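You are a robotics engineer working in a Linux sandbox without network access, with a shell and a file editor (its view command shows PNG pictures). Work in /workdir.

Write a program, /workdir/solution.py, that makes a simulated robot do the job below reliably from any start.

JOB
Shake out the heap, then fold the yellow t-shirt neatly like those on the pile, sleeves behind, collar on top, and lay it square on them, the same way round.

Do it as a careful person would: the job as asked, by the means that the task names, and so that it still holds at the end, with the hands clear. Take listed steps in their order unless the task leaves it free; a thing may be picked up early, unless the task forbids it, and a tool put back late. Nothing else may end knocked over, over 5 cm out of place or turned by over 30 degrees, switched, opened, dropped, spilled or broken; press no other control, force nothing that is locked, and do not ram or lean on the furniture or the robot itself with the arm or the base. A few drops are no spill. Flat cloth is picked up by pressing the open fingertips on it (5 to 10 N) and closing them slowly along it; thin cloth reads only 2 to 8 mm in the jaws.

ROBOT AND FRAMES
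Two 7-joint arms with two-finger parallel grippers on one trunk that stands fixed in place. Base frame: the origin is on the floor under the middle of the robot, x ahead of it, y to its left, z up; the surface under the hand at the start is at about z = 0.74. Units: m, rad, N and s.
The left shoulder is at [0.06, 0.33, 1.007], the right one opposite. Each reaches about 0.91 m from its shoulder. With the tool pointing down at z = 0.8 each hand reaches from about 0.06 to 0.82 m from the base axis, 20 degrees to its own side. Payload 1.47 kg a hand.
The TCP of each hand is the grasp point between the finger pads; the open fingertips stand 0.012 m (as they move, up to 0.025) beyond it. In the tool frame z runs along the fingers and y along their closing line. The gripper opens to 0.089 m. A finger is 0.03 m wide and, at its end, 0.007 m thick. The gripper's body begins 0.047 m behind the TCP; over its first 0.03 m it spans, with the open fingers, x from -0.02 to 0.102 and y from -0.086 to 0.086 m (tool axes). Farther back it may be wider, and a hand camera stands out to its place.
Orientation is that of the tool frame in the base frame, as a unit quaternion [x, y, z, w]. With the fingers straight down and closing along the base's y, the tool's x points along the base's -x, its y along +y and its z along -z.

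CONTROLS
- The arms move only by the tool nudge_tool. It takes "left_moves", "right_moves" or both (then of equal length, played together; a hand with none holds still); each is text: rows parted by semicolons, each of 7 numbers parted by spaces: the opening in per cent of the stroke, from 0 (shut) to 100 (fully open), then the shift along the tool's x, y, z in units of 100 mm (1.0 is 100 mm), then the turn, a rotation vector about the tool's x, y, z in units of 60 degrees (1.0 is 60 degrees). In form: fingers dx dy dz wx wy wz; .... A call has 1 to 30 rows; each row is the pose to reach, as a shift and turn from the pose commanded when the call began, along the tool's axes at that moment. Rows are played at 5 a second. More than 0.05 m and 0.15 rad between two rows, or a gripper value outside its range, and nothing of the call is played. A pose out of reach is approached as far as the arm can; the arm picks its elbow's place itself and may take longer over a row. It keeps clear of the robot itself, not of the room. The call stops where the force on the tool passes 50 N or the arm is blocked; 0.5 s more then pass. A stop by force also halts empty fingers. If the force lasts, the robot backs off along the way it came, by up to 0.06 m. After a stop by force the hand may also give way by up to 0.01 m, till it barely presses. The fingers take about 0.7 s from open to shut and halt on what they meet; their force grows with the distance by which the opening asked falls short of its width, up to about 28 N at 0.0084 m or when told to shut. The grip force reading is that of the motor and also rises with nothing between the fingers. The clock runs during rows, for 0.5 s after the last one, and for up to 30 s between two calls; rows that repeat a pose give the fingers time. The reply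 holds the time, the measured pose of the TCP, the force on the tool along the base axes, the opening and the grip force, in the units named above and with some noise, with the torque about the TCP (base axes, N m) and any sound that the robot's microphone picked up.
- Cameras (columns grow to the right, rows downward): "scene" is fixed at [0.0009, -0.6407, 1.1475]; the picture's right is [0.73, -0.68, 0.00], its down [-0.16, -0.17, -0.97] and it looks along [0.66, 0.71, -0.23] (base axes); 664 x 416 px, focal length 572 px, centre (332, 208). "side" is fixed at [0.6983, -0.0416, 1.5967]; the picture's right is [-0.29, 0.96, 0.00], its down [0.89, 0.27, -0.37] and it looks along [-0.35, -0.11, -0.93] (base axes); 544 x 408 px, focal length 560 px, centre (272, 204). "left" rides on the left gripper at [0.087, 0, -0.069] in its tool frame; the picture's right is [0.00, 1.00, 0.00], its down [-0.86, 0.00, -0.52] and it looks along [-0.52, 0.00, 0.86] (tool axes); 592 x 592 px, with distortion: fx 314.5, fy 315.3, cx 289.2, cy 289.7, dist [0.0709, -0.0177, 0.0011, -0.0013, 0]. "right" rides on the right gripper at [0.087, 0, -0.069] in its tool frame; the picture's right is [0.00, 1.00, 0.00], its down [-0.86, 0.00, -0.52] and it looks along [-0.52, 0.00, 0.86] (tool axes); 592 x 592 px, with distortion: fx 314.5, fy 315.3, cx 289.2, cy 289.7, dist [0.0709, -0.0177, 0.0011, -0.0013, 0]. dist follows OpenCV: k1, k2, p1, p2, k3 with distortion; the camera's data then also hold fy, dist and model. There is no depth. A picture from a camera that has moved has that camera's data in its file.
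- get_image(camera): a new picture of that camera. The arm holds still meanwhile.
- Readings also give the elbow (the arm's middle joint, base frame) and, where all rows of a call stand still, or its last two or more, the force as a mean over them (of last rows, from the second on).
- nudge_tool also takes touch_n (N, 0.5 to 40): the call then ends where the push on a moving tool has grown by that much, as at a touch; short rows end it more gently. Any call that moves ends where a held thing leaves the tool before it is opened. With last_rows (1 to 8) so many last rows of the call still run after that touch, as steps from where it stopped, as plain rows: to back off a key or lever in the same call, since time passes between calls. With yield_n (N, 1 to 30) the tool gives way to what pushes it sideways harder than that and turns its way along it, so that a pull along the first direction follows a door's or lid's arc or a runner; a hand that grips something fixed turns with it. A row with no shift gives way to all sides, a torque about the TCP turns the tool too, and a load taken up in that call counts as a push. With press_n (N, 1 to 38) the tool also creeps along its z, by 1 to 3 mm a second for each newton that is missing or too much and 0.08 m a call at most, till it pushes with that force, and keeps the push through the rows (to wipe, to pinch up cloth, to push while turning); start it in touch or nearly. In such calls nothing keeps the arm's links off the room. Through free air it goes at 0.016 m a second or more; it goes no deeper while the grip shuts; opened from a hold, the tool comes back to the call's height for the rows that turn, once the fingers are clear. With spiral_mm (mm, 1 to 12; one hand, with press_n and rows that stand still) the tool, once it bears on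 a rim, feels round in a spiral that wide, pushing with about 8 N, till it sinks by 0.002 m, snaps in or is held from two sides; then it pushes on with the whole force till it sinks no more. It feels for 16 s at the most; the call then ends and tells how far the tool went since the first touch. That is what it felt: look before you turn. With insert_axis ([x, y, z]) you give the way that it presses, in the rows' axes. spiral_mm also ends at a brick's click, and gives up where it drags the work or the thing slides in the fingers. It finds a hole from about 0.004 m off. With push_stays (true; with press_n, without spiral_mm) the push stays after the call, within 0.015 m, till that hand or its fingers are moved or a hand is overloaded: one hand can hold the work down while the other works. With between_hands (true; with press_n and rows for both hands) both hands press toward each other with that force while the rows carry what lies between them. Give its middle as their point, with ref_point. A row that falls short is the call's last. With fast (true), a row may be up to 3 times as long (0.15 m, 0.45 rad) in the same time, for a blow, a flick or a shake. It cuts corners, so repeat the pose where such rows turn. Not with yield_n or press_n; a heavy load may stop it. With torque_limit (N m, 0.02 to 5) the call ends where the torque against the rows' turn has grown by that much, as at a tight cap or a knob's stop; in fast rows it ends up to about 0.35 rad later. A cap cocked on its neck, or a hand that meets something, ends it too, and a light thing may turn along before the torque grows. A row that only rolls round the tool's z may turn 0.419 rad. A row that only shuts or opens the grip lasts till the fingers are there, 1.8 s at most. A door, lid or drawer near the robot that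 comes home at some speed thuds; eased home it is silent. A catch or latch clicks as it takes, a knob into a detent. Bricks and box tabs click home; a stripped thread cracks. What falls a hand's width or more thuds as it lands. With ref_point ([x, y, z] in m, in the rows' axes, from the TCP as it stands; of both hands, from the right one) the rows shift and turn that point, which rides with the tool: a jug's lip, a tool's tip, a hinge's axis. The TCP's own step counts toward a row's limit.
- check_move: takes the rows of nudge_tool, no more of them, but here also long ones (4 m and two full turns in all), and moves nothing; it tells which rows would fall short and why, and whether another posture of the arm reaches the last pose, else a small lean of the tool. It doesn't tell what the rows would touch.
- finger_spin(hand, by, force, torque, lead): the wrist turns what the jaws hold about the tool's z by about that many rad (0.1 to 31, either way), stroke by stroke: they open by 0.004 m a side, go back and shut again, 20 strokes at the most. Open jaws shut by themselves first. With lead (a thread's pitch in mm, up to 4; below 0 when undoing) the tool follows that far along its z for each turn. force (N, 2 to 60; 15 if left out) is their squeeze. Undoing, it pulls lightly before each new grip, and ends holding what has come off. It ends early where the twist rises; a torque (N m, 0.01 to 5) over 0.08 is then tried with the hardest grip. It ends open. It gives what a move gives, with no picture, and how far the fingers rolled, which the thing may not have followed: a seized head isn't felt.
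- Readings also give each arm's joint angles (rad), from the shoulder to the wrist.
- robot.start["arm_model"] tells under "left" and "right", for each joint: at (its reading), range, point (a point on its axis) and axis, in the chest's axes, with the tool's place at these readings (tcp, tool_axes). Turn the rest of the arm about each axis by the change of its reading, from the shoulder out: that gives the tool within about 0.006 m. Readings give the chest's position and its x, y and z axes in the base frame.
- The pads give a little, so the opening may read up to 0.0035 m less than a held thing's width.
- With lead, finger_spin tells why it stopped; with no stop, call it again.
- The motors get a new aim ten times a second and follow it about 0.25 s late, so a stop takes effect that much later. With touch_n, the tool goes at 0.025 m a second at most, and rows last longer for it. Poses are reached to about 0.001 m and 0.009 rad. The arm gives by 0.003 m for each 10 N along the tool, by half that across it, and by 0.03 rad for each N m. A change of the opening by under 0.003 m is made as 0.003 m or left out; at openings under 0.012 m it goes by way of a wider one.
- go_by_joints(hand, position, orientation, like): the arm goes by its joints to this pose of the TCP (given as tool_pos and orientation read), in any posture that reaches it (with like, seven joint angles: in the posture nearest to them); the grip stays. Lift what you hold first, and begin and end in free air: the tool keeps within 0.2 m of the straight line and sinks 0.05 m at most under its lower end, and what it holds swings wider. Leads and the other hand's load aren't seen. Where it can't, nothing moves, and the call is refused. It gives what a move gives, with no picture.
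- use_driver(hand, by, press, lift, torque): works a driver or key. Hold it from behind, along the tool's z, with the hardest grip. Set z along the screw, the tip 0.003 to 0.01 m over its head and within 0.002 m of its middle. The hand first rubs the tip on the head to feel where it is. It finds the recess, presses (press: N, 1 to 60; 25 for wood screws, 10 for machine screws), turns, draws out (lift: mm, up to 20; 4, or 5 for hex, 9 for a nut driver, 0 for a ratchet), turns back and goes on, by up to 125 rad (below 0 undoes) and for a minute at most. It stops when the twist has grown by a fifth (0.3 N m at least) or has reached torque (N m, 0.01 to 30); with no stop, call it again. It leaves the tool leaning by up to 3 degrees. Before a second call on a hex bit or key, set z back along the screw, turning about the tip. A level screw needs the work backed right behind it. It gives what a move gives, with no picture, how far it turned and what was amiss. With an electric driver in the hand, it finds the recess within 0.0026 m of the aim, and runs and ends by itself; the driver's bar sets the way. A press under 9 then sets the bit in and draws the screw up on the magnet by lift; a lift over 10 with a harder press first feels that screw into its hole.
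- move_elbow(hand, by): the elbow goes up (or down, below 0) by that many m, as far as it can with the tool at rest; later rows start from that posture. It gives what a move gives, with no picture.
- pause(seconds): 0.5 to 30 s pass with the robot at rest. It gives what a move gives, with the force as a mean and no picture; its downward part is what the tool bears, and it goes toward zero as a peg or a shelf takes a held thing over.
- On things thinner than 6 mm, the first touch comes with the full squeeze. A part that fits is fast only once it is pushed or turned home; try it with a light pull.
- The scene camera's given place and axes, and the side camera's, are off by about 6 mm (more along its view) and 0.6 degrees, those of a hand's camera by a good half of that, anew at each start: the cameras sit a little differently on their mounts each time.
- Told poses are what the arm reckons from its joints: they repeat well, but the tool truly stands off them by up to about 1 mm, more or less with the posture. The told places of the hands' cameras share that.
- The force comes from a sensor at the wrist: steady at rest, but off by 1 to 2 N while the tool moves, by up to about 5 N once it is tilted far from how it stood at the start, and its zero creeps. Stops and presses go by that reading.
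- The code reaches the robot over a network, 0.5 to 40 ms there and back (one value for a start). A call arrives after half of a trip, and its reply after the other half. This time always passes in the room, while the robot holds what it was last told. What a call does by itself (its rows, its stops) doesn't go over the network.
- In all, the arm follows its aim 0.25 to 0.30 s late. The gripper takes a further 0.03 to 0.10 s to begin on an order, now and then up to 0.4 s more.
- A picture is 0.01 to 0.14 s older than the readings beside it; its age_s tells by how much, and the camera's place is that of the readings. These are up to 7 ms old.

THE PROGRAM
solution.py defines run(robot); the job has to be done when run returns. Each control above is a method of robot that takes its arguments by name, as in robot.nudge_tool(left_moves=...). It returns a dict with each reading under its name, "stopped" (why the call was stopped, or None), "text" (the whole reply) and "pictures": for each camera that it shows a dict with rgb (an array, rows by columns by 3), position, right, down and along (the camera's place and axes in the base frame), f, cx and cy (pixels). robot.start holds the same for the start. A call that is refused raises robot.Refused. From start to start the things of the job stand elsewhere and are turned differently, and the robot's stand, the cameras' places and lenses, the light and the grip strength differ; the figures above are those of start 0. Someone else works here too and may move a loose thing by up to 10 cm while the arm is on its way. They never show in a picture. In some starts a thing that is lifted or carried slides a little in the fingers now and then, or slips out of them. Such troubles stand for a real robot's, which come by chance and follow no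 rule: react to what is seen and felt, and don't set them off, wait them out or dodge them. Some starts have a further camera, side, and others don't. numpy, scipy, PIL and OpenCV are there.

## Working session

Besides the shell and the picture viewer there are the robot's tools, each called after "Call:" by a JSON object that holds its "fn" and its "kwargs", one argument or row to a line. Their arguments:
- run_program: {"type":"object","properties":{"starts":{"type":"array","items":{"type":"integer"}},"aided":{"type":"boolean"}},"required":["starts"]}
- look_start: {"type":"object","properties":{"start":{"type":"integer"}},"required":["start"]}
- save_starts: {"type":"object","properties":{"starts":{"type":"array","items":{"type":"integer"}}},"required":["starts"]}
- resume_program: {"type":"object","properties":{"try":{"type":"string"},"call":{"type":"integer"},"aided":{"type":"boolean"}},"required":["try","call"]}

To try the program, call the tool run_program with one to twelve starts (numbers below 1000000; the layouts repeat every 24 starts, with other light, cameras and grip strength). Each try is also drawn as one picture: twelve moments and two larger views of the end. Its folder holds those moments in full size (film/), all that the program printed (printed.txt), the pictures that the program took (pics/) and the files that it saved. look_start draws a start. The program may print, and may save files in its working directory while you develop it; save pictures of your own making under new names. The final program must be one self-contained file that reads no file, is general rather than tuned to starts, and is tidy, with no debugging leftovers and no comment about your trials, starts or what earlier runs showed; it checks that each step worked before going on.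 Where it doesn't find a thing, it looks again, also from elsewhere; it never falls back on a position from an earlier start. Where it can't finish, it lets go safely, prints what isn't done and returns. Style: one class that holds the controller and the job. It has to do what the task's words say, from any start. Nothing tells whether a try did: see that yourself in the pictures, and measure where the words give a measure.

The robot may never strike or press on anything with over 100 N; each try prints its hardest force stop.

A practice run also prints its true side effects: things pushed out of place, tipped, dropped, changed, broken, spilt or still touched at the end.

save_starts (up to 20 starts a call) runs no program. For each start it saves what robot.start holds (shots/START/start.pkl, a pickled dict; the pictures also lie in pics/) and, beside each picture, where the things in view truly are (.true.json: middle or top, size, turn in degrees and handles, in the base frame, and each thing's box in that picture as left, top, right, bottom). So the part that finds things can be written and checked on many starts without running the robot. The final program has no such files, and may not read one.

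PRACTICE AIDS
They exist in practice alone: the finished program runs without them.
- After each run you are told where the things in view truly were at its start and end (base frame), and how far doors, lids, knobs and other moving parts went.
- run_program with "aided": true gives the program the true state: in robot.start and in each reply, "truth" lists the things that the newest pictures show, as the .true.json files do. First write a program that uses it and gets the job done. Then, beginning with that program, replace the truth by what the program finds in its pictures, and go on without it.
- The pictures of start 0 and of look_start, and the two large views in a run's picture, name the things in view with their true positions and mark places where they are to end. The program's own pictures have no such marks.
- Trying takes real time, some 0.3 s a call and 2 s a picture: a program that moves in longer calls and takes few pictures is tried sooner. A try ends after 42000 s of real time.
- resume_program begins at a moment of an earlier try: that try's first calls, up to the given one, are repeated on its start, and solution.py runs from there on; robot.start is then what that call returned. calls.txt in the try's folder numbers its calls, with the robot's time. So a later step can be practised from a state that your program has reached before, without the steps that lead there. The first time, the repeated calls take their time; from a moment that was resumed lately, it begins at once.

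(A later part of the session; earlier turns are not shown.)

```bash
cd /workdir && cat src/see.py; cat dev/build.sh; ls dev; cat dev/e14.py; cat dev/e15.py
```

```text
    # ---- sight ----

    @staticmethod
    def to_cells(points):
        return (np.asarray(points, float) - ORIGIN) / CELL

    @staticmethod
    def disc(radius):
        return cv2.getStructuringElement(cv2.MORPH_ELLIPSE, (2 * round(radius / CELL) + 1,) * 2)

    def sample(self, layer, points):
        """The values of a plan view's layer at places on the table."""
        cells = np.rint(self.to_cells(points)).astype(int)
        return layer[np.clip(cells[..., 0], 0, GRID[0] - 1), np.clip(cells[..., 1], 0, GRID[1] - 1)]

    @staticmethod
    def places(mask):
        return ORIGIN + CELL * np.argwhere(mask)

    @staticmethod
    def outline(mask):
        contours, _ = cv2.findContours(mask.astype(np.uint8), cv2.RETR_EXTERNAL, cv2.CHAIN_APPROX_NONE)
        points = ORIGIN + CELL * max(contours, key=len)[:, 0, ::-1]
        return points if cv2.contourArea(points.astype(np.float32), True) > 0 else points[::-1]

    @staticmethod
    def blobs(mask, least_area):
        """The connected parts of a mask, the largest first."""
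        count, labels, stats, _ = cv2.connectedComponentsWithStats(mask.astype(np.uint8))
        order = sorted(range(1, count), key=lambda label: -stats[label, cv2.CC_STAT_AREA])
        return [labels == label for label in order if stats[label, cv2.CC_STAT_AREA] * CELL ** 2 >= least_area]

    def plan(self, picture, z):
        """A picture drawn onto the level z: its colours, what is in sight, and where cloth and print are."""
        x, y = np.meshgrid(*(ORIGIN[i] + CELL * np.arange(GRID[i]) for i in (0, 1)), indexing='ij')
        rays = np.stack([x, y, np.full(GRID, z)], -1) - picture['position']
        depth = np.maximum(rays @ picture['along'], 1e-3)
        a, b = (np.clip(rays @ picture[axis] / depth, -1.2, 1.2) for axis in ('right', 'down'))
        k1, k2, p1, p2, k3 = picture.get('dist', np.zeros(5))
        r2 = a * a + b * b
        gain = 1 + r2 * (k1 + r2 * (k2 + r2 * k3))
        u = picture['cx'] + picture['f'] * (a * gain + 2 * p1 * a * b + p2 * (r2 + 2 * a * a))
        v = picture['cy'] + picture.get('fy', picture['f']) * (b * gain + p1 * (r2 + 2 * b * b) + 2 * p2 * a * b)
        u, v = u.astype(np.float32), v.astype(np.float32)
        free = np.zeros(picture['rgb'].shape[:2], np.uint8)
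        cv2.fillPoly(free, [np.int32(np.array(WINDOW) * free.shape[::-1])], 1)
        seen = cv2.remap(free, u, v, cv2.INTER_NEAREST) > 0
        raw = cv2.remap(cv2.GaussianBlur(picture['rgb'], (0, 0), 0.6), u, v, cv2.INTER_LINEAR).astype(np.float32)
        top = seen & (x > self.near_edge + 0.005) & (y < self.left_edge - 0.005) & (x < FAR_EDGE)

        plain = raw[top & (raw[..., 2] > 0.65 * raw[..., 1]) & (raw.max(-1) < 170) & (raw.max(-1) > 40)]
        cast = np.median(plain / plain.mean(1, keepdims=True), axis=0) if len(plain) > 500 else np.ones(3)
        red, green, blue = np.moveaxis(raw / cast, -1, 0)
        light = (red + green) / 2
        tint = light - blue
        yellow = top & (tint > np.interp(light, [30, 100], [16, 26])) & (green > 0.7 * red) & (red > 0.85 * green)
        white = max(np.percentile(light[yellow], 99.5), 212) if yellow.any() else 255
        glaring = np.maximum(tint, -4) / 26 + (light - white + 42) / 30 > 1
        reds = (red - green > 16) & (green - blue < 0.6 * (red - green) + 8) & (light > 50)
        blues = (blue - red > 10) & (light > 50)
        near = [cv2.blur(np.float32(part), (15, 15)) > 0.1 for part in (reds, blues)]
        printed = cv2.morphologyEx(np.uint8((reds | blues) & near[0] & near[1] & top), cv2.MORPH_CLOSE, self.disc(0.012))
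        printed = cv2.morphologyEx(printed, cv2.MORPH_OPEN, self.disc(0.004)) > 0
        cloth = cv2.morphologyEx(np.uint8((yellow | glaring | printed) & top), cv2.MORPH_OPEN, self.disc(0.002))
        cloth |= cv2.dilate(cloth, self.disc(0.004)) & (light > 0.8 * white) & top
        cloth = cv2.morphologyEx(cloth, cv2.MORPH_CLOSE, self.disc(0.004))
        contours, _ = cv2.findContours(cloth, cv2.RETR_EXTERNAL, cv2.CHAIN_APPROX_SIMPLE)
        cv2.drawContours(cloth, contours, -1, 1, -1)
        return SimpleNamespace(grey=raw.mean(-1), seen=seen, top=top, cloth=cloth > 0, yellow=yellow & top,
                               printed=printed, eye=np.array(picture['position']))

    def table_edge(self, view, start, direction):
        """Going from a place along an axis, where the table top ends or passes out of sight."""
        bare = view.seen & (cv2.dilate(np.uint8(cv2.morphologyEx(np.uint8(view.cloth), cv2.MORPH_OPEN, self.disc(0.008))
                                                & cv2.dilate(np.uint8(view.yellow), self.disc(0.01))), self.disc(0.016)) == 0)
        steps = np.arange(0.0, 0.7, CELL)
        band = start + steps[:, None, None] * direction + np.arange(-0.15, 0.15, CELL)[:, None] * self.across(direction)
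        grey = np.ma.array(np.log(self.sample(view.grey, band) + 15), mask=~self.sample(bare, band))
        change = grey[2:] - grey[:-2]
        strength = np.where(change.count(1) > 40, np.abs(np.ma.median(change, axis=1).filled(0)), 0)
        ends = (strength > 0.13) | ~self.sample(view.seen, start + steps[2:, None] * direction)
        return start + steps[np.argmax(np.r_[ends, True]) + 1] * direction

    def extent(self, mask, start, direction, offsets, share=50):
        """How far a mask runs from a line across the direction: a percentile over rays."""
        steps = np.arange(0.0, 0.6, CELL / 2)
        rays = start + steps[:, None, None] * direction + np.asarray(offsets)[:, None] * self.across(direction)
        return np.percentile(steps[np.argmin(self.sample(mask, rays), axis=0)], share)

    def find_pile(self, view):
        """The folded shirts in a view: middle, way to the collar, width and length, and the print's middle."""
        found = []
        for patch in self.blobs(view.printed, 0.004):
            middle, sides, degrees = cv2.minAreaRect(self.places(patch).astype(np.float32))
            if min(sides) < 0.7 * max(sides):
                continue
            middle = np.array(middle)
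            ways = [self.heading(np.radians(degrees + 90 * quarter)) for quarter in range(4)]
            rays = np.linspace(-0.03, 0.03, 13)
            up = -min(ways, key=lambda way: self.extent(view.cloth, middle, way, rays, 30))
            for _ in range(2):
                edges = [[self.extent(view.cloth, middle + along * up, side * self.across(up), [0.0])
                          for along in np.linspace(-0.03, 0.11, 15)] for side in (1, -1)]
                slopes = [side * (edge[i + 7] - edge[i]) / 0.07 for side, edge in zip((1, -1), edges) for i in range(8)]
                up = self.heading(self.bearing(up) + np.clip(np.median(slopes), -0.06, 0.06))
            left, right = np.percentile(edges, 30, axis=1)
            fold = self.extent(view.cloth, middle, -up, rays, 30)
            collar = self.extent(view.cloth, middle, up, np.linspace(-0.065, 0.065, 27), 85)
            width, length = 2 * min(left, right) + min(abs(left - right), 0.004), fold + collar
            centre = middle + (collar - fold) / 2 * up
            rim = centre + [sign * (length / 2 + 0.008) * up + side * (width / 2 + 0.008) * self.across(up)
                            for sign in (1, -1) for side in (1, -1)]
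            if 0.14 < width < 0.26 and width < length < 0.3 and self.sample(view.top, rim).all():
                found.append(SimpleNamespace(centre=centre, up=up, width=width, length=length, mark=middle))
        return found

    def pile_corners(self, margin=0.0):
        pile = self.pile
        return np.array([pile.centre + along * (pile.length / 2 + margin) * pile.up
                         + side * (pile.width / 2 + margin) * self.across(pile.up)
                         for along, side in ((1, 1), (-1, 1), (-1, -1), (1, -1))])

    def pile_distance(self, points):
        """How far places are from the pile's side; below 0 inside it."""
        pile = self.pile
        beyond = (np.abs((np.asarray(points) - pile.centre) @ np.c_[pile.up, self.across(pile.up)])
                  - [pile.length / 2 + 0.008, pile.width / 2 + 0.008])
        return np.linalg.norm(np.maximum(beyond, 0), axis=-1) + np.minimum(beyond.max(-1), 0)

    def find_shirt(self, view):
        """The loose shirt in a view, as a mask, and whether all of it is in sight."""
        corners = self.pile_corners(0.014)
        shadow = view.eye[:2] + (corners - view.eye[:2]) * (view.eye[2] - TABLE) / (view.eye[2] - self.pile_top)
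        hull = cv2.convexHull(np.int32(self.to_cells(np.r_[corners, shadow])[:, ::-1]))
        rest = np.uint8(view.cloth)
        cv2.fillConvexPoly(rest, hull, 0)
        rest = cv2.morphologyEx(rest, cv2.MORPH_OPEN, self.disc(0.002))
        unseen = cv2.dilate(np.uint8(~view.seen), self.disc(0.004)) > 0
        for mask in self.blobs(rest, 0.018):
            if view.yellow[mask].mean() > 0.15 and self.places(mask)[:, 1].mean() > self.pile.centre[1] - 0.1:
                return mask, (mask & unseen).sum() <= 20
        return None, False

    def corners(self, mask):
        """The sharp outer corners of an outline: place, way out and sharpness of each."""
        points = self.outline(mask)
        ahead, behind = np.roll(points, -12, 0) - points, points - np.roll(points, 12, 0)
        turn = np.arctan2(behind[:, 0] * ahead[:, 1] - behind[:, 1] * ahead[:, 0], (behind * ahead).sum(1))
        peaks = (turn > 0.45) & (turn >= np.max([np.roll(turn, shift) for shift in range(-7, 8)], axis=0))
        return [SimpleNamespace(place=points[i], out=self.unit(self.unit(behind[i]) - self.unit(ahead[i])), turn=turn[i])
                for i in np.flatnonzero(peaks)]

    @staticmethod
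    def in_frame(frame, along, side=0.0):
        """Places given along the shirt and to its left."""
        left = np.array([-frame.up[1], frame.up[0]])
        return frame.origin + np.multiply.outer(along, frame.up) + np.multiply.outer(side, left)

    def to_frame(self, frame, points):
        return (np.asarray(points) - frame.origin) @ np.c_[frame.up, self.across(frame.up)]

    def find_hem(self, mask):
        """The frame at the middle of the hem: a straight edge, square to two long straight sides."""
        best, found = 0.8, None
        for first, second in itertools.permutations(self.corners(mask), 2):
            half = np.linalg.norm(second.place - first.place) / 2
            if not 0.13 < half < 0.185:
                continue
            frame = SimpleNamespace(origin=(first.place + second.place) / 2, half=half,
                                    up=self.across(self.unit(second.place - first.place)))
            along, side = np.linspace(0.02, 0.14, 15), np.linspace(-1, 1, 15) * (half - 0.025)
            inside = self.sample(mask, self.in_frame(frame, *np.meshgrid(along, side))).mean()
            outside = [self.sample(mask, self.in_frame(frame, *places)).mean() for places in
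                       ((np.full(15, -0.022), side), (along, half + 0.028), (along, -half - 0.028))]
            score = inside - max(outside) - 2 * abs(half - 0.158)
            if score > best:
                best, found = score, frame
        return found

    def square_up(self, mask, frame, start, end):
        """The frame set midway between the cloth's sides, as they run from start to end, and on its near edge."""
        along = np.linspace(start, end, 21)
        left, right = (np.array([self.extent(mask, place, side * self.across(frame.up), [0.0])
                                 for place in self.in_frame(frame, along)]) for side in (1, -1))
        slope, offset = np.polyfit(along, (left - right) / 2, 1)
        half = np.median(left + right) / 2
        middle = self.in_frame(frame, along[10], offset + slope * along[10])
        up = self.heading(self.bearing(frame.up) + np.arctan(slope))
        rays = np.linspace(-0.7, 0.7, 21) * half
        back, ahead = self.extent(mask, middle, -up, rays), self.extent(mask, middle, up, rays, 90)
        return SimpleNamespace(origin=middle - back * up, up=up, half=half, length=back + ahead)

    def farthest(self, mask, frame, way, start=-1.0, end=1.0):
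        """The point of the outline, between start and end along the frame, that lies farthest this way."""
        points = self.to_frame(frame, self.outline(mask))
        points = points[(points[:, 0] > start) & (points[:, 0] < end)]
        return points[np.argmax(points @ way)]

    def find_packet(self, mask, up):
        """The frame at the middle of the folded shirt's fold; its collar is expected about this way."""
        middle, _, degrees = cv2.minAreaRect(self.places(mask).astype(np.float32))
        middle = np.array(middle)
        printed = self.places(self.view.printed & mask)
        if len(printed) * CELL ** 2 > 0.003:
            up = 0.02 * up + middle - printed.mean(0)
        up = max((self.heading(np.radians(degrees + 90 * quarter)) for quarter in range(4)), key=lambda way: way @ up)
        return self.square_up(mask, SimpleNamespace(origin=middle, up=up), -0.08, 0.06)

    def offset(self, first, second, place):
        """How far the cloth round a place is shifted in the second view against the first."""
        shared = cv2.erode(np.uint8(first.top & second.top), self.disc(0.03)) > 0
        rim = cv2.morphologyEx(np.uint8(first.cloth), cv2.MORPH_GRADIENT, self.disc(0.024)) > 0
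        points = self.places(shared & rim)
        points = points[np.linalg.norm(points - place, axis=1) < 0.3]
        cloth = self.sample(first.cloth, points)
        shifts = CELL * np.array(list(itertools.product(range(-13, 14), repeat=2)))
        misfit = [(self.sample(second.cloth, points + shift) != cloth).sum() + 300 * np.linalg.norm(shift) for shift in shifts]
        return shifts[np.argmin(misfit)]
#!/bin/bash
cd /workdir
parts="src/head.py src/motion.py src/see.py src/job.py"
if [ -z "$1" ]; then cat $parts src/tail.py > solution.py; else cat $parts dev/devbase.py dev/$1.py > solution.py
[ -f dev/keys.txt ] || (cd dev; python3 -c "from lay import L; print({n:d['key'] for n,d in L.items()})" > keys.txt)
python3 - <<'F'
s=open('solution.py').read().replace('@KEYS@',open('dev/keys.txt').read().strip()); open('solution.py','w').write(s)
F
fi
python3 -m py_compile solution.py
base.py
build.sh
devbase.py
e1.py
e10.py
e11.py
e12.py
e13.py
e14.py
e15.py
e2.py
e3.py
e4.py
e5.py
e6.py
e7.py
e8.py
e9.py
f1.py
f2.py
f3.py
f4.py
fake.py
g1.py
hang.py
hang2.py
job_021.py
job_022.py
job_023.py
job_flip.py
job_hump.py
job_mirror.py
job_old.py
keys.txt
kin.py
lay.py
log.txt
mock.py
mont.py
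o1.py
off.py
p1.py
p2.py
p3.py
p4.py
p5.py
pl.py
pt.py
q1.py
q2.py
q3.py
q4.py
sc.py
see_flip.py
seq.py
st.py
st2.py
sv.py
t1.py
t2.py
t3.py
vis.py
z1.py
z2.py
KEYS=@KEYS@
class Dev(ShirtFolder):
    def picture(s,hand):
        f=sys._getframe(1); names=[]
        while f: names.append(f.f_code.co_name); f=f.f_back
        for key,tag in (('overview','over'),('calibrate','cal'),('look_at_pile','pile'),('spread','lay'),('fold_side','side'),('bring_in_reach','moved'),('turn_round','turned'),('stack','again'),('look_at_packet','half'),('fold_half','side'),('lies_square','end'),('work','end')):
            if key in names: s.robot.tag=tag; break
        return super().picture(hand)
    def survey(s):
        r=super().survey(); print(s.near_edge,s.left_edge,s.pile,s.area); return r
    def unevenness(s,shirt):
        r=super().unevenness(shirt); print('lay',shirt,r); return r
    def folding_place(s,strip):
        r=super().folding_place(strip); print('place',strip,r); return r
    def take_shoulders(s,strip):
        print('shoulders',strip); return super().take_shoulders(strip)
    def shoulder_grip(s,hand,strip,attempt):
        g=super().shoulder_grip(hand,strip,attempt)
        print('sgrip',hand,attempt,'spot',f3(s.to_frame(strip,g.spot)),'lean %.2f turn %.2f dist %.2f'%(g.pose[4:6]@s.across(g.line),s.bearing(g.line)-s.bearing(strip.up),np.linalg.norm(g.spot-SHOULDER[hand][:2])),'inward' if s.splay[hand]>.2 else ''); return g
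    def find_packet(s,mask,up):
        r=super().find_packet(mask,up); print('packet',r); return r
    def take_sides(s,*a):
        print('sides',a); return super().take_sides(*a)
    def lies_square(s):
        r=super().lies_square(); print('square',r); return r
    def work(s):
        super().work()
        print(s.camera_error,s.pile); s.robot.tag='end'; s.robot.get_image(camera='scene')
KEYS=@KEYS@
PLAN={0:(.5,.2,.04,0,'end'),3:(.5,.4,.045,.015,None),8:(.57,.2,.04,.015,'end'),9:(.57,.4,.045,0,'shake_by_hem'),11:(.5,.2,.045,0,None),12:(.57,.3,.04,0,None),
      17:(.5,.4,.04,0,'end'),18:(.57,.4,.04,.015,None),19:(.57,.2,.045,.015,'shake_by_corners'),21:(.57,.2,.045,0,'end'),22:(.5,.2,.04,.015,None),23:(.57,.4,.04,0,'shake_by_hem')}
class Dev(ShirtFolder):
    def picture(s,hand):
        f=sys._getframe(1); names=[]
        while f: names.append(f.f_code.co_name); f=f.f_back
        for key,tag in (('overview','over'),('calibrate','cal'),('look_at_pile','pile'),('spread','lay'),('fold_side','side'),('bring_in_reach','moved'),('turn_round','turned'),('stack','again'),('look_at_packet','half'),('fold_half','side'),('lies_square','end'),('work','end')):
            if key in names: s.robot.tag=tag; break
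        return super().picture(hand)
    def survey(s):
        r=super().survey(); print(s.near_edge,s.left_edge,s.pile,s.area)
        n=min(KEYS,key=lambda n:np.linalg.norm(np.array(KEYS[n])-s.pile.centre)); s.force=None
        if n in PLAN and s.robot.start.get('truth'):
            *v,s.force=PLAN[n]; globals().update(zip(('SHARE','PITCH','CATCH','BACK'),v)); print('layout',n,PLAN[n])
        return r
    def carry(s,ways,speed=0.22,dwell=0):
        f=sys._getframe(1).f_code.co_name; g=sys._getframe(2).f_code.co_name
        if s.force==g and f=='shake':
            s.force=None; h='left'; s.move({h:s.shifted(h,opening=40.0)},dwell=3); s.aim[h][6]=0.0; s.move({h:s.shifted(h)},dwell=3); print('FORCED slip')
        if f=='stack' and speed==0.1: s.robot.tag='hang'; s.robot.get_image(camera='scene')
        return super().carry(ways,speed,dwell)
    def spread(s,place):
        s.rounds=getattr(s,'rounds',0)+1
        if s.rounds>2 and s.robot.start.get('truth'): raise LookupError('dev limit')
        return super().spread(place)
    def shake_by_corners(s,pairs,misses):
        r=super().shake_by_corners(pairs,misses); print('corners',len(pairs),misses,r); return r
    def shake_by_hem(s,shirt,spots):
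        r=super().shake_by_hem(shirt,spots); print('hem',shirt,spots,r); return r
    def landing_shift(s,*a):
        r=super().landing_shift(*a); print('shift',r); return r
    def unevenness(s,shirt):
        r=super().unevenness(shirt); print('lay',shirt,r); return r
    def folding_place(s,strip):
        r=super().folding_place(strip); print('place',strip,r); return r
    def take_shoulders(s,strip):
        print('shoulders',strip); return super().take_shoulders(strip)
    def shoulder_grip(s,hand,strip,attempt):
        g=super().shoulder_grip(hand,strip,attempt)
        print('sgrip',hand,attempt,'spot',f3(s.to_frame(strip,g.spot)),'lean %.2f turn %.2f dist %.2f'%(g.pose[4:6]@s.across(g.line),s.bearing(g.line)-s.bearing(strip.up),np.linalg.norm(g.spot-SHOULDER[hand][:2])),'inward' if s.splay[hand]>.2 else ''); return g
    def find_packet(s,mask,up):
        r=super().find_packet(mask,up); print('packet',r); return r
    def take_sides(s,*a):
        print('sides',a); return super().take_sides(*a)
    def lies_square(s):
        r=super().lies_square(); print('square',r); s.robot.get_image(camera='scene')
        if s.force=='end': s.force=None; print('FORCED'); return False
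        return r
    def work(s):
        super().work()
        print(s.camera_error,s.pile); s.robot.tag='end'; s.robot.get_image(camera='scene')
```

```bash
cd /workdir && ls runs | tail -14; ls runs/024_209 | head; grep -n -i "other arm\|Refused\|refus" runs/024_*/log.txt | cut -c1-260 | head -50; cat dev/devbase.py
```

```text
023_start190
023_start191
024_start192
024_start195
024_start200
024_start201
024_start203
024_start204
024_start209
024_start210
024_start211
024_start213
024_start214
024_start215
runs/024_start192/log.txt:212:[193 377.8|5284]   >> refused go_by_joints right it found no way there; nothing moved
runs/024_start192/log.txt:214:[194 379.3|5288]   >> right hand out of reach, approached as far as the arm can: row 5 (row 5: the arm would meet the other arm; short by 0.037 m and 0.052 rad)
runs/024_start192/log.txt:216:[195 379.3|5289]   >> refused go_by_joints right it found no way there; nothing moved
runs/024_start192/log.txt:221:[200 386.4|5304]   >> refused go_by_joints right it found no way there; nothing moved
runs/024_start192/log.txt:223:[201 388.1|5309]   >> right hand out of reach, approached as far as the arm can: row 5 (row 5: the arm would meet the other arm; short by 0.054 m and 0.07 rad)
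runs/024_start192/log.txt:225:[202 388.1|5310]   >> refused go_by_joints right it found no way there; nothing moved
runs/024_start192/log.txt:226:[203 388.1|5311]   >> refused go_by_joints left it found no way there; nothing moved
runs/024_start192/log.txt:230:[207 392.3|5321]   >> refused go_by_joints right it found no way there; nothing moved
runs/024_start192/log.txt:232:[208 393.7|5325]   >> right hand out of reach, approached as far as the arm can: row 4 (row 4: the arm would meet the other arm; short by 0.049 m and 0.052 rad)
runs/024_start192/log.txt:234:[209 393.7|5326]   >> refused go_by_joints right it found no way there; nothing moved
runs/024_start192/log.txt:235:[210 393.7|5327]   >> refused go_by_joints left it found no way there; nothing moved
runs/024_start192/log.txt:239:[214 397.8|5336]   >> refused go_by_joints right it found no way there; nothing moved
runs/024_start192/log.txt:241:[215 399.2|5340]   >> right hand out of reach, approached as far as the arm can: row 4 (row 4: the arm would meet the other arm; short by 0.061 m and 0.07 rad)
runs/024_start192/log.txt:243:[215 399.2|5340]   >> stopped in row 5 (right hand): the force on the tool passed its limit at 131 N (the readings are from after the stop) (hand on the other arm); the commanded pose is now the measured one
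runs/024_start192/log.txt:329:[258 491.1|6740]   >> refused go_by_joints right it found no way there; nothing moved
runs/024_start200/log.txt:238:[211 396.1|4831]   >> refused go_by_joints right it found no way there; nothing moved
runs/024_start200/log.txt:313:[278 568.4|7254]   >> refused go_by_joints right it found no way there; nothing moved
runs/024_start200/log.txt:345:[307 641.3|8272]   >> refused go_by_joints right it found no way there; nothing moved
runs/024_start209/log.txt:226:[207 390.8|5595]   >> refused go_by_joints right it found no way there; nothing moved
runs/024_start209/log.txt:228:[208 392.4|5599]   >> right hand out of reach, approached as far as the arm can: row 5 (row 5: the arm would meet the other arm; short by 0.088 m and 0.105 rad)
runs/024_start209/log.txt:235:[214 401.9|5620]   >> refused go_by_joints right it found no way there; nothing moved
runs/024_start209/log.txt:237:[215 403.6|5624]   >> right hand out of reach, approached as far as the arm can: row 5 (row 5: the arm would meet the other arm; short by 0.09 m and 0.105 rad)
runs/024_start209/log.txt:244:[221 411.6|5643]   >> refused go_by_joints right it found no way there; nothing moved
runs/024_start209/log.txt:246:[222 413.1|5648]   >> right hand out of reach, approached as far as the arm can: row 4 (row 4: the arm would meet the other arm; short by 0.023 m and 0.017 rad)
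runs/024_start209/log.txt:253:[228 420.7|5666]   >> refused go_by_joints right it found no way there; nothing moved
runs/024_start209/log.txt:255:[229 422.1|5669]   >> right hand out of reach, approached as far as the arm can: row 4 (row 4: the arm would meet the other arm; short by 0.034 m and 0.035 rad)
runs/024_start209/log.txt:281:[252 472.4|6436]   >> refused go_by_joints right it found no way there; nothing moved
runs/024_start209/log.txt:283:[253 474.2|6440]   >> right hand out of reach, approached as far as the arm can: row 5 (row 5: the arm would meet the other arm; short by 0.091 m and 0.105 rad)
runs/024_start209/log.txt:290:[259 482.8|6462]   >> refused go_by_joints right it found no way there; nothing moved
runs/024_start209/log.txt:292:[260 484.6|6467]   >> right hand out of reach, approached as far as the arm can: row 5 (row 5: the arm would meet the other arm; short by 0.087 m and 0.087 rad)
runs/024_start209/log.txt:299:[266 492.5|6486]   >> refused go_by_joints right it found no way there; nothing moved
runs/024_start209/log.txt:301:[267 493.9|6490]   >> right hand out of reach, approached as far as the arm can: row 4 (row 4: the arm would meet the other arm; short by 0.01 m and 0.017 rad)
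runs/024_start209/log.txt:303:[268 493.9|6491]   >> refused go_by_joints right it found no way there; nothing moved
runs/024_start209/log.txt:304:[269 493.9|6494]   >> refused go_by_joints left it found no way there; nothing moved
runs/024_start209/log.txt:308:[273 498.5|6506]   >> refused go_by_joints right it found no way there; nothing moved
runs/024_start209/log.txt:310:[274 500.2|6510]   >> right hand out of reach, approached as far as the arm can: row 5 (row 5: the arm would meet the other arm; short by 0.065 m and 0.07 rad)
runs/024_start209/log.txt:312:[274 500.2|6510]   >> stopped in row 6 (right hand): the force on the tool passed its limit at 110 N (the readings are from after the stop) (hand on the other arm); the commanded pose is now the measured one
runs/024_start213/log.txt:294:[268 553.5|8257]   >> refused go_by_joints right it found no way there; nothing moved
runs/024_start215/log.txt:164:[149 350.5|4947]   >> refused go_by_joints right it found no way there; nothing moved

import pickle, time, sys, traceback
LOG=open('log.txt','a')
def print(*a,**k):
    LOG.write('  print: '+' '.join(map(str,a))+'\n'); LOG.flush()
def f3(v): return '['+' '.join('%.3f'%x for x in np.ravel(v))+']'
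class Spy:
    def __init__(s,robot):
        s.r=robot; s.start=robot.start; s.Refused=robot.Refused; s.n=0; s.t=robot.start.get('t',0); s.t0=time.time(); s.last=robot.start; s.truth=robot.start.get('truth'); s.tag=''
    def log(s,*a): LOG.write('[%d %.1f|%.0f] '%(s.n,s.t,time.time()-s.t0)+' '.join(map(str,a))+'\n'); LOG.flush()
    def note(s,name,r,kw):
        s.n+=1; s.t=r.get('t',s.t); s.last=r
        hs=[h for h in HANDS if kw.get(h+'_moves') or kw.get('hand')==h] or HANDS
        s.log('  .',name[:5],len((kw.get('left_moves') or kw.get('right_moves') or '').split(';')),{k:v for k,v in kw.items() if 'moves' not in k} or '',
              *['%s%s F%s g%.4f/%.0f q(%s)'%(h[0].upper(),f3(r[h+'_tool_pos']),r[h+'_force'],r[h+'_finger_gap'],r[h+'_grip_force'],' '.join('%.1f'%x for x in r[h+'_joint angles'])) for h in hs])
        for l in r['text'].split('\n'):
            if not l.startswith(('left_','right_','t:','chest','left joints','right joints')): s.log('  >>',l[:230])
        return r
    def nudge_tool(s,**kw): return s.note('nudge',s.r.nudge_tool(**kw),kw)
    def pause(s,**kw): return s.note('pause',s.r.pause(**kw),kw)
    def __getattr__(s,name):
        def call(**kw):
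            try: r=getattr(s.r,name)(**kw)
            except s.Refused as e: s.n+=1; s.log('  >> refused',name,kw.get('hand'),str(e)[:200]); raise
            return s.note(name,r,{k:(f3(v) if isinstance(v,list) else v) for k,v in kw.items() if k not in('orientation','position')})
        return call
    def get_image(s,camera):
        r=s.r.get_image(camera=camera); s.n+=1; s.truth=r.get('truth')
        t=[q for q in s.truth or [] if 'painting' in q['name']]
        s.log('  pic',camera,s.tag,*([f3(t[0]['own_corners']),f3(t[0]['neck']),t[0]['lies_open'],t[0]['top_z'],f3(np.array(t[0]['corners'])[:,:2])] if t else []),*([f3([*q['centre'],q['yaw']]) for q in s.truth or [] if 'folded' in q['name']] if s.tag in('pile','end','slid') else []))
        p={k:v for k,v in r['pictures'][camera].items() if k!='rgb'}
        pickle.dump({'pic':p,'cam':camera,'tag':s.tag,'n':s.n,'jpg':cv2.imencode('.png',r['pictures'][camera]['rgb'])[1],'state':{k:v for k,v in s.last.items() if k not in('pictures','arm_model')},'truth':s.truth},open('shot_%03d_%s_%s.pkl'%(s.n,camera,s.tag),'wb'))
        return r
def run(robot):
    spy=Spy(robot)
    try: Dev(spy).work()
    except Exception as e:
        traceback.print_exc(file=LOG); sys.stdout.write('ERR '+repr(e)[:200]+'\n')
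    spy.log('end'); LOG.flush()ls: cannot access 'runs/024_209': No such file or directory
```

```bash
cd /workdir && sed -n 205,246p runs/024_start192/log.txt | cut -c1-250; echo; sed -n 222,229p runs/024_start209/log.txt | cut -c1-250; sed -n 305,313p runs/024_start209/log.txt | cut -c1-250
```

```text
  print: corners 12 0 True
[187 368.0|5261]   . nudge 1 {'fast': True} L[0.672 0.218 0.894] F[0.0, -0.2, -0.2] g0.0280/0 q(0.2 0.6 -0.1 1.4 0.0 1.1 1.7) R[0.672 -0.093 0.892] F[0.0, 0.1, 0.3] g0.0280/0 q(0.4 0.7 -0.1 1.2 0.0 1.2 1.9)
[188 371.8|5269]   . go_by 1 {'hand': 'right', 'like': '[-0.485 0.300 0.000 1.800 0.000 1.100 -0.085]'} R[0.361 -0.488 1.104] F[0.1, 0.0, 0.2] g0.0280/0 q(-0.5 -0.5 -0.0 2.1 -0.0 1.5 -0.1)
[189 373.8|5273]   . go_by 1 {'hand': 'left', 'like': '[0.911 0.300 0.000 1.800 0.000 1.100 0.911]'} L[0.390 0.062 1.197] F[0.0, -1.5, -1.1] g0.0280/0 q(1.0 -0.4 -0.0 1.9 -0.4 1.3 1.0)
[190 374.9|5276]   . nudge 3 {'fast': True} L[0.391 0.062 1.197] F[0.1, -1.4, -0.8] g0.0888/0 q(1.0 -0.4 -0.0 1.9 -0.4 1.3 0.9) R[0.359 -0.488 1.104] F[0.1, 0.2, 0.2] g0.0888/0 q(-0.5 -0.5 -0.0 2.1 -0.0 1.5 -0.1)
[191 374.9|5277]   pic left lay [0.689 0.215 0.742 0.490 0.094 0.752 0.543 -0.054 0.767 0.506 0.058 0.746] [0.576 -0.076 0.748] 0.35 0.792 [0.490 0.094 0.563 -0.122 0.697 -0.086 0.683 0.223]
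[192 377.8|5284]   . go_by 1 {'hand': 'left', 'like': '[0.620 0.300 0.000 1.800 0.000 1.100 0.490]'} L[0.687 -0.083 0.898] F[0.2, -0.6, -0.3] g0.0888/0 q(0.6 1.0 -0.1 0.8 -0.0 1.1 0.5)
[193 377.8|5284]   >> refused go_by_joints right it found no way there; nothing moved
[194 379.3|5288]   . nudge 5 {'fast': True} L[0.693 -0.071 0.892] F[5.1, 11.0, -5.0] g0.0440/0 q(0.6 1.0 -0.1 0.8 -0.0 1.1 0.5) R[0.571 -0.142 0.913] F[-4.8, -11.6, 5.0] g0.0444/0 q(-0.1 0.3 0.5 1.9 -0.1 1.0 0.3)
[194 379.3|5288]   >> right hand out of reach, approached as far as the arm can: row 5 (row 5: the arm would meet the other arm; short by 0.037 m and 0.052 rad)
  print: corners 10 0 False
[195 379.3|5289]   >> refused go_by_joints right it found no way there; nothing moved
[196 381.8|5294]   . go_by 1 {'hand': 'left', 'like': '[0.911 0.300 0.000 1.800 0.000 1.100 0.911]'} L[0.391 0.062 1.197] F[0.4, -1.4, -0.8] g0.0440/0 q(0.9 -0.4 -0.0 1.9 -0.4 1.3 0.9)
[197 383.5|5297]   . nudge 6 {'fast': True} L[0.391 0.062 1.197] F[-0.1, -1.4, -0.8] g0.0888/0 q(0.9 -0.4 -0.0 1.9 -0.4 1.3 0.9) R[0.377 -0.483 1.115] F[0.3, -0.1, 0.2] g0.0888/0 q(-0.5 -0.4 0.0 2.0 -0.0 1.5 -0.1)
[198 383.5|5298]   pic left lay [0.689 0.215 0.742 0.490 0.094 0.752 0.543 -0.054 0.767 0.506 0.058 0.746] [0.576 -0.076 0.748] 0.35 0.792 [0.490 0.094 0.563 -0.122 0.697 -0.086 0.683 0.223]
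[199 386.4|5304]   . go_by 1 {'hand': 'left', 'like': '[0.617 0.300 0.000 1.800 0.000 1.100 0.487]'} L[0.681 -0.081 0.897] F[-0.1, -0.1, -0.8] g0.0888/0 q(0.6 1.0 -0.1 0.8 -0.0 1.2 0.5)
[200 386.4|5304]   >> refused go_by_joints right it found no way there; nothing moved
[201 388.1|5309]   . nudge 5 {'fast': True} L[0.688 -0.069 0.892] F[7.5, 10.8, -5.2] g0.0440/0 q(0.6 1.0 -0.1 0.9 -0.0 1.1 0.5) R[0.560 -0.140 0.917] F[-7.5, -11.6, 4.8] g0.0440/0 q(-0.1 0.3 0.5 1.9 -0.2 1.0 0.3)
[201 388.1|5309]   >> right hand out of reach, approached as far as the arm can: row 5 (row 5: the arm would meet the other arm; short by 0.054 m and 0.07 rad)
  print: corners 10 1 False
[202 388.1|5310]   >> refused go_by_joints right it found no way there; nothing moved
[203 388.1|5311]   >> refused go_by_joints left it found no way there; nothing moved
[204 390.1|5316]   . nudge 6 {'fast': True} L[0.380 0.048 1.199] F[-0.1, -1.7, -0.6] g0.0884/0 q(1.0 -0.4 -0.0 1.9 -0.5 1.3 1.0) R[0.377 -0.484 1.117] F[0.1, 0.3, 0.1] g0.0888/0 q(-0.5 -0.4 0.0 2.0 -0.0 1.6 -0.1)
[205 390.1|5316]   pic left lay [0.689 0.215 0.742 0.490 0.094 0.752 0.543 -0.054 0.767 0.506 0.058 0.746] [0.576 -0.076 0.748] 0.35 0.792 [0.490 0.094 0.563 -0.122 0.697 -0.086 0.683 0.223]
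[206 392.3|5321]   . go_by 1 {'hand': 'left', 'like': '[0.676 0.300 0.000 1.800 0.000 1.100 0.960]'} L[0.586 -0.092 0.894] F[-0.1, -0.4, 0.0] g0.0884/0 q(0.7 0.8 0.0 1.1 -0.0 1.3 1.0)
[207 392.3|5321]   >> refused go_by_joints right it found no way there; nothing moved
[208 393.7|5325]   . nudge 5 {'fast': True} L[0.594 -0.079 0.888] F[7.2, 12.9, -6.7] g0.0532/0 q(0.6 0.8 0.0 1.1 0.0 1.3 0.9) R[0.593 -0.194 0.958] F[-6.6, -13.0, 6.4] g0.0528/0 q(-0.1 0.3 0.4 1.7 -0.1 1.2 0.2)
[208 393.7|5325]   >> right hand out of reach, approached as far as the arm can: row 4 (row 4: the arm would meet the other arm; short by 0.049 m and 0.052 rad)
  print: corners 10 2 False
[209 393.7|5326]   >> refused go_by_joints right it found no way there; nothing moved
[210 393.7|5327]   >> refused go_by_joints left it found no way there; nothing moved
[211 395.5|5331]   . nudge 6 {'fast': True} L[0.378 0.050 1.200] F[0.4, -1.2, -0.8] g0.0884/0 q(0.8 -0.4 0.1 2.0 -0.4 1.3 0.9) R[0.358 -0.476 1.110] F[-0.1, 0.2, 0.3] g0.0888/0 q(-0.5 -0.5 0.0 2.1 -0.0 1.5 -0.1)
[212 395.5|5332]   pic left lay [0.689 0.215 0.742 0.490 0.094 0.752 0.543 -0.054 0.767 0.506 0.058 0.746] [0.576 -0.076 0.748] 0.35 0.792 [0.490 0.094 0.563 -0.122 0.697 -0.086 0.683 0.223]
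[213 397.8|5336]   . go_by 1 {'hand': 'left', 'like': '[0.705 0.300 0.000 1.800 0.000 1.100 0.979]'} L[0.575 -0.108 0.895] F[0.8, 0.2, 0.1] g0.0884/0 q(0.7 0.8 -0.0 1.0 0.0 1.3 1.0)
[214 397.8|5336]   >> refused go_by_joints right it found no way there; nothing moved
[215 399.2|5340]   . nudge 5 {'fast': True} L[0.575 -0.108 0.894] F[0.4, 0.8, -0.2] g0.0532/0 q(0.7 0.8 -0.0 1.1 0.0 1.3 1.0) R[0.573 -0.227 0.971] F[-0.9, -1.9, 0.7] g0.0532/0 q(-0.2 0.2 0.4 1.8 -0.1 1.2 0.3)
[215 399.2|5340]   >> right hand out of reach, approached as far as the arm can: row 4 (row 4: the arm would meet the other arm; short by 0.061 m and 0.07 rad)
[215 399.2|5340]   >> stops so far: 1, the hardest at 131 N
[215 399.2|5340]   >> stopped in row 5 (right hand): the force on the tool passed its limit at 131 N (the readings are from after the stop) (hand on the other arm); the commanded pose is now the measured one
  print: corners 10 3 False
[216 400.7|5343]   . go_by 1 {'hand': 'right', 'like': '[-0.485 0.300 0.000 1.800 0.000 1.100 -0.085]'} R[0.360 -0.488 1.105] F[-0.1, 0.1, 0.3] g0.0536/0 q(-0.5 -0.5 0.0 2.1 0.0 1.5 -0.1)
[216 400.7|5343]   >> stops so far: 1, the hardest at 131 N

[203 386.1|5582]   . go_by 1 {'hand': 'left', 'like': '[0.840 0.300 0.000 1.800 0.000 1.100 0.840]'} L[0.390 0.098 1.195] F[-0.4, 0.7, 1.0] g0.0288/0 q(0.7 -0.5 0.0 2.0 -0.4 1.3 0.8)
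[204 388.0|5587]   . nudge 3 {'fast': True} L[0.391 0.098 1.198] F[-0.2, 0.9, 0.7] g0.0884/0 q(0.7 -0.5 0.0 2.0 -0.4 1.3 0.8) R[0.359 -0.453 1.105] F[0.3, 0.3, 0.2] g0.0888/0 q(-0.4 -0.5 -0.0 2.1 -0.0 1.5 0.0)
[205 388.0|5588]   pic left lay [0.687 0.273 0.742 0.516 0.158 0.742 0.599 0.037 0.748 0.517 0.087 0.746] [0.621 -0.042 0.750] 0.38 0.795 [0.477 0.139 0.590 -0.086 0.698 -0.051 0.687 0.273]
[206 390.8|5595]   . go_by 1 {'hand': 'left', 'like': '[0.610 0.300 0.000 1.800 0.000 1.100 0.815]'} L[0.680 -0.063 0.896] F[0.0, 0.9, 0.9] g0.0884/0 q(0.6 1.0 -0.1 0.8 -0.1 1.2 0.8)
[207 390.8|5595]   >> refused go_by_joints right it found no way there; nothing moved
[208 392.4|5599]   . nudge 5 {'fast': True} L[0.680 -0.064 0.897] F[0.0, 0.7, 0.5] g0.0440/0 q(0.6 1.0 -0.1 0.8 -0.1 1.2 0.8) R[0.568 -0.137 0.930] F[0.1, 0.7, 0.5] g0.0440/0 q(-0.0 0.3 0.4 1.8 -0.1 1.1 0.4)
[208 392.4|5599]   >> right hand out of reach, approached as far as the arm can: row 5 (row 5: the arm would meet the other arm; short by 0.088 m and 0.105 rad)
  print: corners 7 0 False
[270 495.8|6499]   . nudge 6 {'fast': True} L[0.380 0.084 1.200] F[-0.6, 0.8, 0.5] g0.0888/0 q(0.8 -0.5 0.1 2.0 -0.4 1.3 0.9) R[0.356 -0.436 1.109] F[0.1, 0.6, 0.8] g0.0884/0 q(-0.4 -0.5 0.0 2.1 -0.0 1.5 0.1)
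[271 495.8|6500]   pic left lay [0.475 0.164 0.742 0.655 0.245 0.745 0.609 0.054 0.752 0.492 0.045 0.748] [0.629 -0.010 0.777] 0.42 0.795 [0.468 0.155 0.525 -0.035 0.724 -0.036 0.693 0.255]
[272 498.5|6506]   . go_by 1 {'hand': 'left', 'like': '[0.588 0.300 0.000 1.800 0.000 1.100 0.762]'} L[0.619 -0.042 0.893] F[0.4, 0.9, 0.4] g0.0888/0 q(0.6 0.8 -0.0 1.1 -0.0 1.2 0.8)
[273 498.5|6506]   >> refused go_by_joints right it found no way there; nothing moved
[274 500.2|6510]   . nudge 6 {'fast': True} L[0.619 -0.043 0.896] F[3.7, 1.1, -0.6] g0.0512/0 q(0.6 0.8 -0.0 1.1 0.0 1.3 0.8) R[0.603 -0.160 0.962] F[-3.8, -1.0, 2.0] g0.0512/0 q(-0.0 0.3 0.4 1.7 -0.2 1.1 0.4)
[274 500.2|6510]   >> right hand out of reach, approached as far as the arm can: row 5 (row 5: the arm would meet the other arm; short by 0.065 m and 0.07 rad)
[274 500.2|6510]   >> stops so far: 1, the hardest at 110 N
[274 500.2|6510]   >> stopped in row 6 (right hand): the force on the tool passed its limit at 110 N (the readings are from after the stop) (hand on the other arm); the commanded pose is now the measured one
  print: corners 15 3 False
```

```bash
cd /workdir && for f in 200:238 200:313 200:345 213:294 215:164 192:329; do s=${f%:*}; n=${f#*:}; sed -n "$((n-2)),$((n+1))p" runs/024_start$s/log.txt | cut -c1-250; echo; done; grep -c "refused" runs/02[0-3]_*/log.txt | grep -v ":0"; cat dev/kin.py
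```

```text
[209 393.9|4827]   pic left lay [0.382 0.186 0.751 0.361 0.225 0.753 0.660 0.345 0.761 0.587 0.445 0.753] [0.708 0.438 0.742] 0.49 0.778 [0.310 0.271 0.418 0.137 0.744 0.368 0.653 0.507]
[210 396.1|4831]   . go_by 1 {'hand': 'left', 'like': '[-0.089 0.300 0.000 1.800 0.000 1.100 0.194]'} L[0.728 0.389 0.894] F[0.2, -0.1, -0.3] g0.0888/0 q(-0.1 0.8 -0.0 1.1 0.0 1.3 0.2)
[211 396.1|4831]   >> refused go_by_joints right it found no way there; nothing moved
[212 398.4|4835]   . nudge 6 {'fast': True} L[0.728 0.389 0.895] F[0.1, -0.2, -0.2] g0.0443/0 q(-0.3 0.8 0.4 1.1 -0.3 1.3 0.3) R[0.332 0.271 0.896] F[1.0, -0.3, 0.1] g0.0443/0 q(0.8 0.8 0.7 1.2 -0.5 1.3 1.1)

[276 563.7|7243]   pic left lay [0.652 0.232 0.742 0.499 0.472 0.741 0.778 0.682 0.754 0.396 0.380 0.744] [0.535 0.591 0.742] 0.6 0.772 [0.395 0.369 0.652 0.232 0.785 0.671 0.565 0.635]
[277 568.4|7254]   . go_by 1 {'hand': 'left', 'like': '[-0.414 0.300 0.000 1.800 0.000 1.100 0.256]'} L[0.763 0.662 0.898] F[0.2, -0.7, -0.2] g0.0883/0 q(-0.4 1.0 -0.1 0.9 -0.0 0.9 0.3)
[278 568.4|7254]   >> refused go_by_joints right it found no way there; nothing moved
[279 571.8|7262]   . nudge 7 {'fast': True} L[0.762 0.663 0.898] F[0.3, -0.7, 0.3] g0.0443/0 q(-0.4 1.0 0.0 0.9 -0.2 0.9 0.3) R[0.401 0.373 0.896] F[0.1, -0.5, 0.5] g0.0443/0 q(0.9 1.0 0.5 0.9 -0.8 1.0 0.8)

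  print: hem namespace(origin=array([0.38851384, 0.56533619]), up=array([ 0.93042217, -0.36648955]), half=np.float64(0.161), length=np.float64(0.334)) {'left': array([0.46587248, 0.67918963]), 'right': array([0.3750661 , 0.42268483])} True
[306 641.3|8272]   . nudge 1 {'fast': True} L[0.402 0.665 0.889] F[0.4, 0.0, 0.0] g0.0284/0 q(-0.6 0.1 -0.1 2.1 0.0 0.9 0.4) R[0.308 0.407 0.884] F[-0.2, -0.6, 0.6] g0.0289/0 q(1.2 1.0 0.1 0.8 -0.1 1.0 0.1)
[307 641.3|8272]   >> refused go_by_joints right it found no way there; nothing moved
[308 644.1|8280]   . go_by 1 {'hand': 'left', 'like': '[-0.709 0.300 0.000 1.800 0.000 1.100 -0.709]'} L[0.395 0.511 1.197] F[0.0, -0.8, -0.5] g0.0284/0 q(-0.7 -0.6 0.0 2.1 0.3 1.3 -0.7)

[266 550.7|8251]   pic left lay [0.701 -0.083 0.755 0.413 -0.113 0.742 0.433 0.210 0.741 0.678 0.233 0.761] [0.514 0.320 0.742] 0.88 0.768 [0.369 0.261 0.413 -0.113 0.713 -0.089 0.694 0.292]
[267 553.5|8257]   . go_by 1 {'hand': 'left', 'like': '[0.866 0.300 0.000 1.800 0.000 1.100 0.976]'} L[0.434 -0.110 0.895] F[0.6, 0.0, 0.0] g0.0884/0 q(0.9 0.4 0.0 1.7 -0.0 1.0 1.0)
[268 553.5|8257]   >> refused go_by_joints right it found no way there; nothing moved
[269 556.1|8262]   . nudge 5 {'fast': True} L[0.433 -0.110 0.894] F[0.8, 0.5, 0.5] g0.0444/0 q(0.9 0.4 0.0 1.7 -0.0 1.0 1.0) R[0.698 -0.087 0.895] F[0.5, -0.1, -0.2] g0.0444/0 q(0.2 0.9 0.3 1.0 -0.2 1.3 0.4)

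[147 348.4|4944]   pic left lay [0.730 -0.138 0.750 0.428 -0.173 0.742 0.463 0.125 0.747 0.688 0.203 0.745] [0.516 0.259 0.742] 0.87 0.769 [0.389 0.216 0.428 -0.173 0.738 -0.135 0.715 0.232]
[148 350.5|4947]   . go_by 1 {'hand': 'left', 'like': '[0.917 0.300 0.000 1.800 0.000 1.100 1.056]'} L[0.446 -0.174 0.893] F[-0.1, 0.1, -0.1] g0.0887/0 q(1.0 0.6 -0.1 1.4 0.0 1.1 1.0)
[149 350.5|4947]   >> refused go_by_joints right it found no way there; nothing moved
[150 353.1|4951]   . nudge 5 {'fast': True} L[0.446 -0.172 0.895] F[-0.1, -0.1, 0.2] g0.0445/0 q(1.0 0.6 -0.1 1.4 0.0 1.1 1.0) R[0.725 -0.137 0.895] F[-0.3, -0.2, -0.2] g0.0445/0 q(0.0 1.0 0.6 0.8 -0.5 1.4 0.3)

[257 491.1|6740]   . go_by 1 {'hand': 'left', 'like': '[0.197 0.300 0.000 1.800 0.000 1.100 0.243]'} L[0.696 0.202 0.894] F[0.2, -0.5, 0.7] g0.0888/0 q(0.2 0.7 0.0 1.3 -0.0 1.2 0.2)
[257 491.1|6740]   >> stops so far: 1, the hardest at 131 N
[258 491.1|6740]   >> refused go_by_joints right it found no way there; nothing moved
[259 493.5|6745]   . nudge 7 {'fast': True} L[0.696 0.202 0.895] F[0.1, -0.7, 0.2] g0.0448/0 q(0.0 0.7 0.3 1.3 -0.2 1.2 0.3) R[0.381 0.232 0.896] F[0.9, 0.2, 0.8] g0.0444/0 q(0.6 0.8 0.8 1.3 -0.6 1.3 1.3)

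import numpy as np, pickle
from scipy.spatial.transform import Rotation as Rot
D=pickle.load(open('/workdir/shots/0/start.pkl','rb'))
class Arm:
    def __init__(s,h,d=D):
        m=d['arm_model'][h]; s.at=np.array(m['at']); s.rng=np.array(m['range']); o=np.array(d['chest position'])
        s.pt=np.array(m['point'])+o; s.ax=np.array(m['axis']); s.ax/=np.linalg.norm(s.ax,axis=1)[:,None]
        s.tcp=np.array(m['tcp'])+o; s.R=Rot.from_matrix(np.array(m['tool_axes']).T).as_matrix()
    def fk(s,q):
        R=np.eye(3); t=np.zeros(3); P=[];A=[]
        Rs=Rot.from_rotvec(s.ax*(q-s.at)[:,None]).as_matrix()
        for i in range(7):
            P.append(R@s.pt[i]+t); A.append(R@s.ax[i])
            t=t+R@(s.pt[i]-Rs[i]@s.pt[i]); R=R@Rs[i]
        return R@s.tcp+t,R@s.R,np.array(P),np.array(A)
    def ik(s,p,R,q=None,it=60):
        q=s.at.copy() if q is None else np.array(q,float)
        for k in range(it):
            x,Rx,P,A=s.fk(q)
            e=np.r_[p-x,0.3*Rot.from_matrix(R@Rx.T).as_rotvec()]
            if np.linalg.norm(e)<2e-4 and k>1: break
            J=np.r_[np.cross(A,x-P).T,0.3*A.T]
            dq=J.T@np.linalg.solve(J@J.T+4e-4*np.eye(6),e)
            if k<2: N=np.eye(7)-np.linalg.pinv(J)@J; dq+=N@np.r_[0,0,-0.3*q[2],0,0,0,0]
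            dq*=min(1,0.3/np.abs(dq).max())
            q=q+dq; q[:6]=np.clip(q[:6],s.rng[:6,0],s.rng[:6,1])
        return q,np.linalg.norm(e)
if __name__=='__main__':
    from base import down
    a=Arm('left')
    x,R,P,A=a.fk(np.zeros(7)); print(x.round(3),R.round(2),P.round(3),A.round(2))
    for z in (0.75,0.8,0.9,1.0,1.1,1.2,1.3,1.4,1.5,1.6):
        out=[]
        for pitch in (-20,0,15,30,45,60,75,90,120):
            q=None; best=None
            for r in np.arange(0.4,1.0,0.01):
                q,e=a.ik(np.array([0.06+r,0.33,z]),down(180,-pitch).as_matrix(),q)
                if e<1e-3: best=r
                elif best: break
            out.append('%d:%.2f'%(pitch,best or 0))
        print(z,*out)
```

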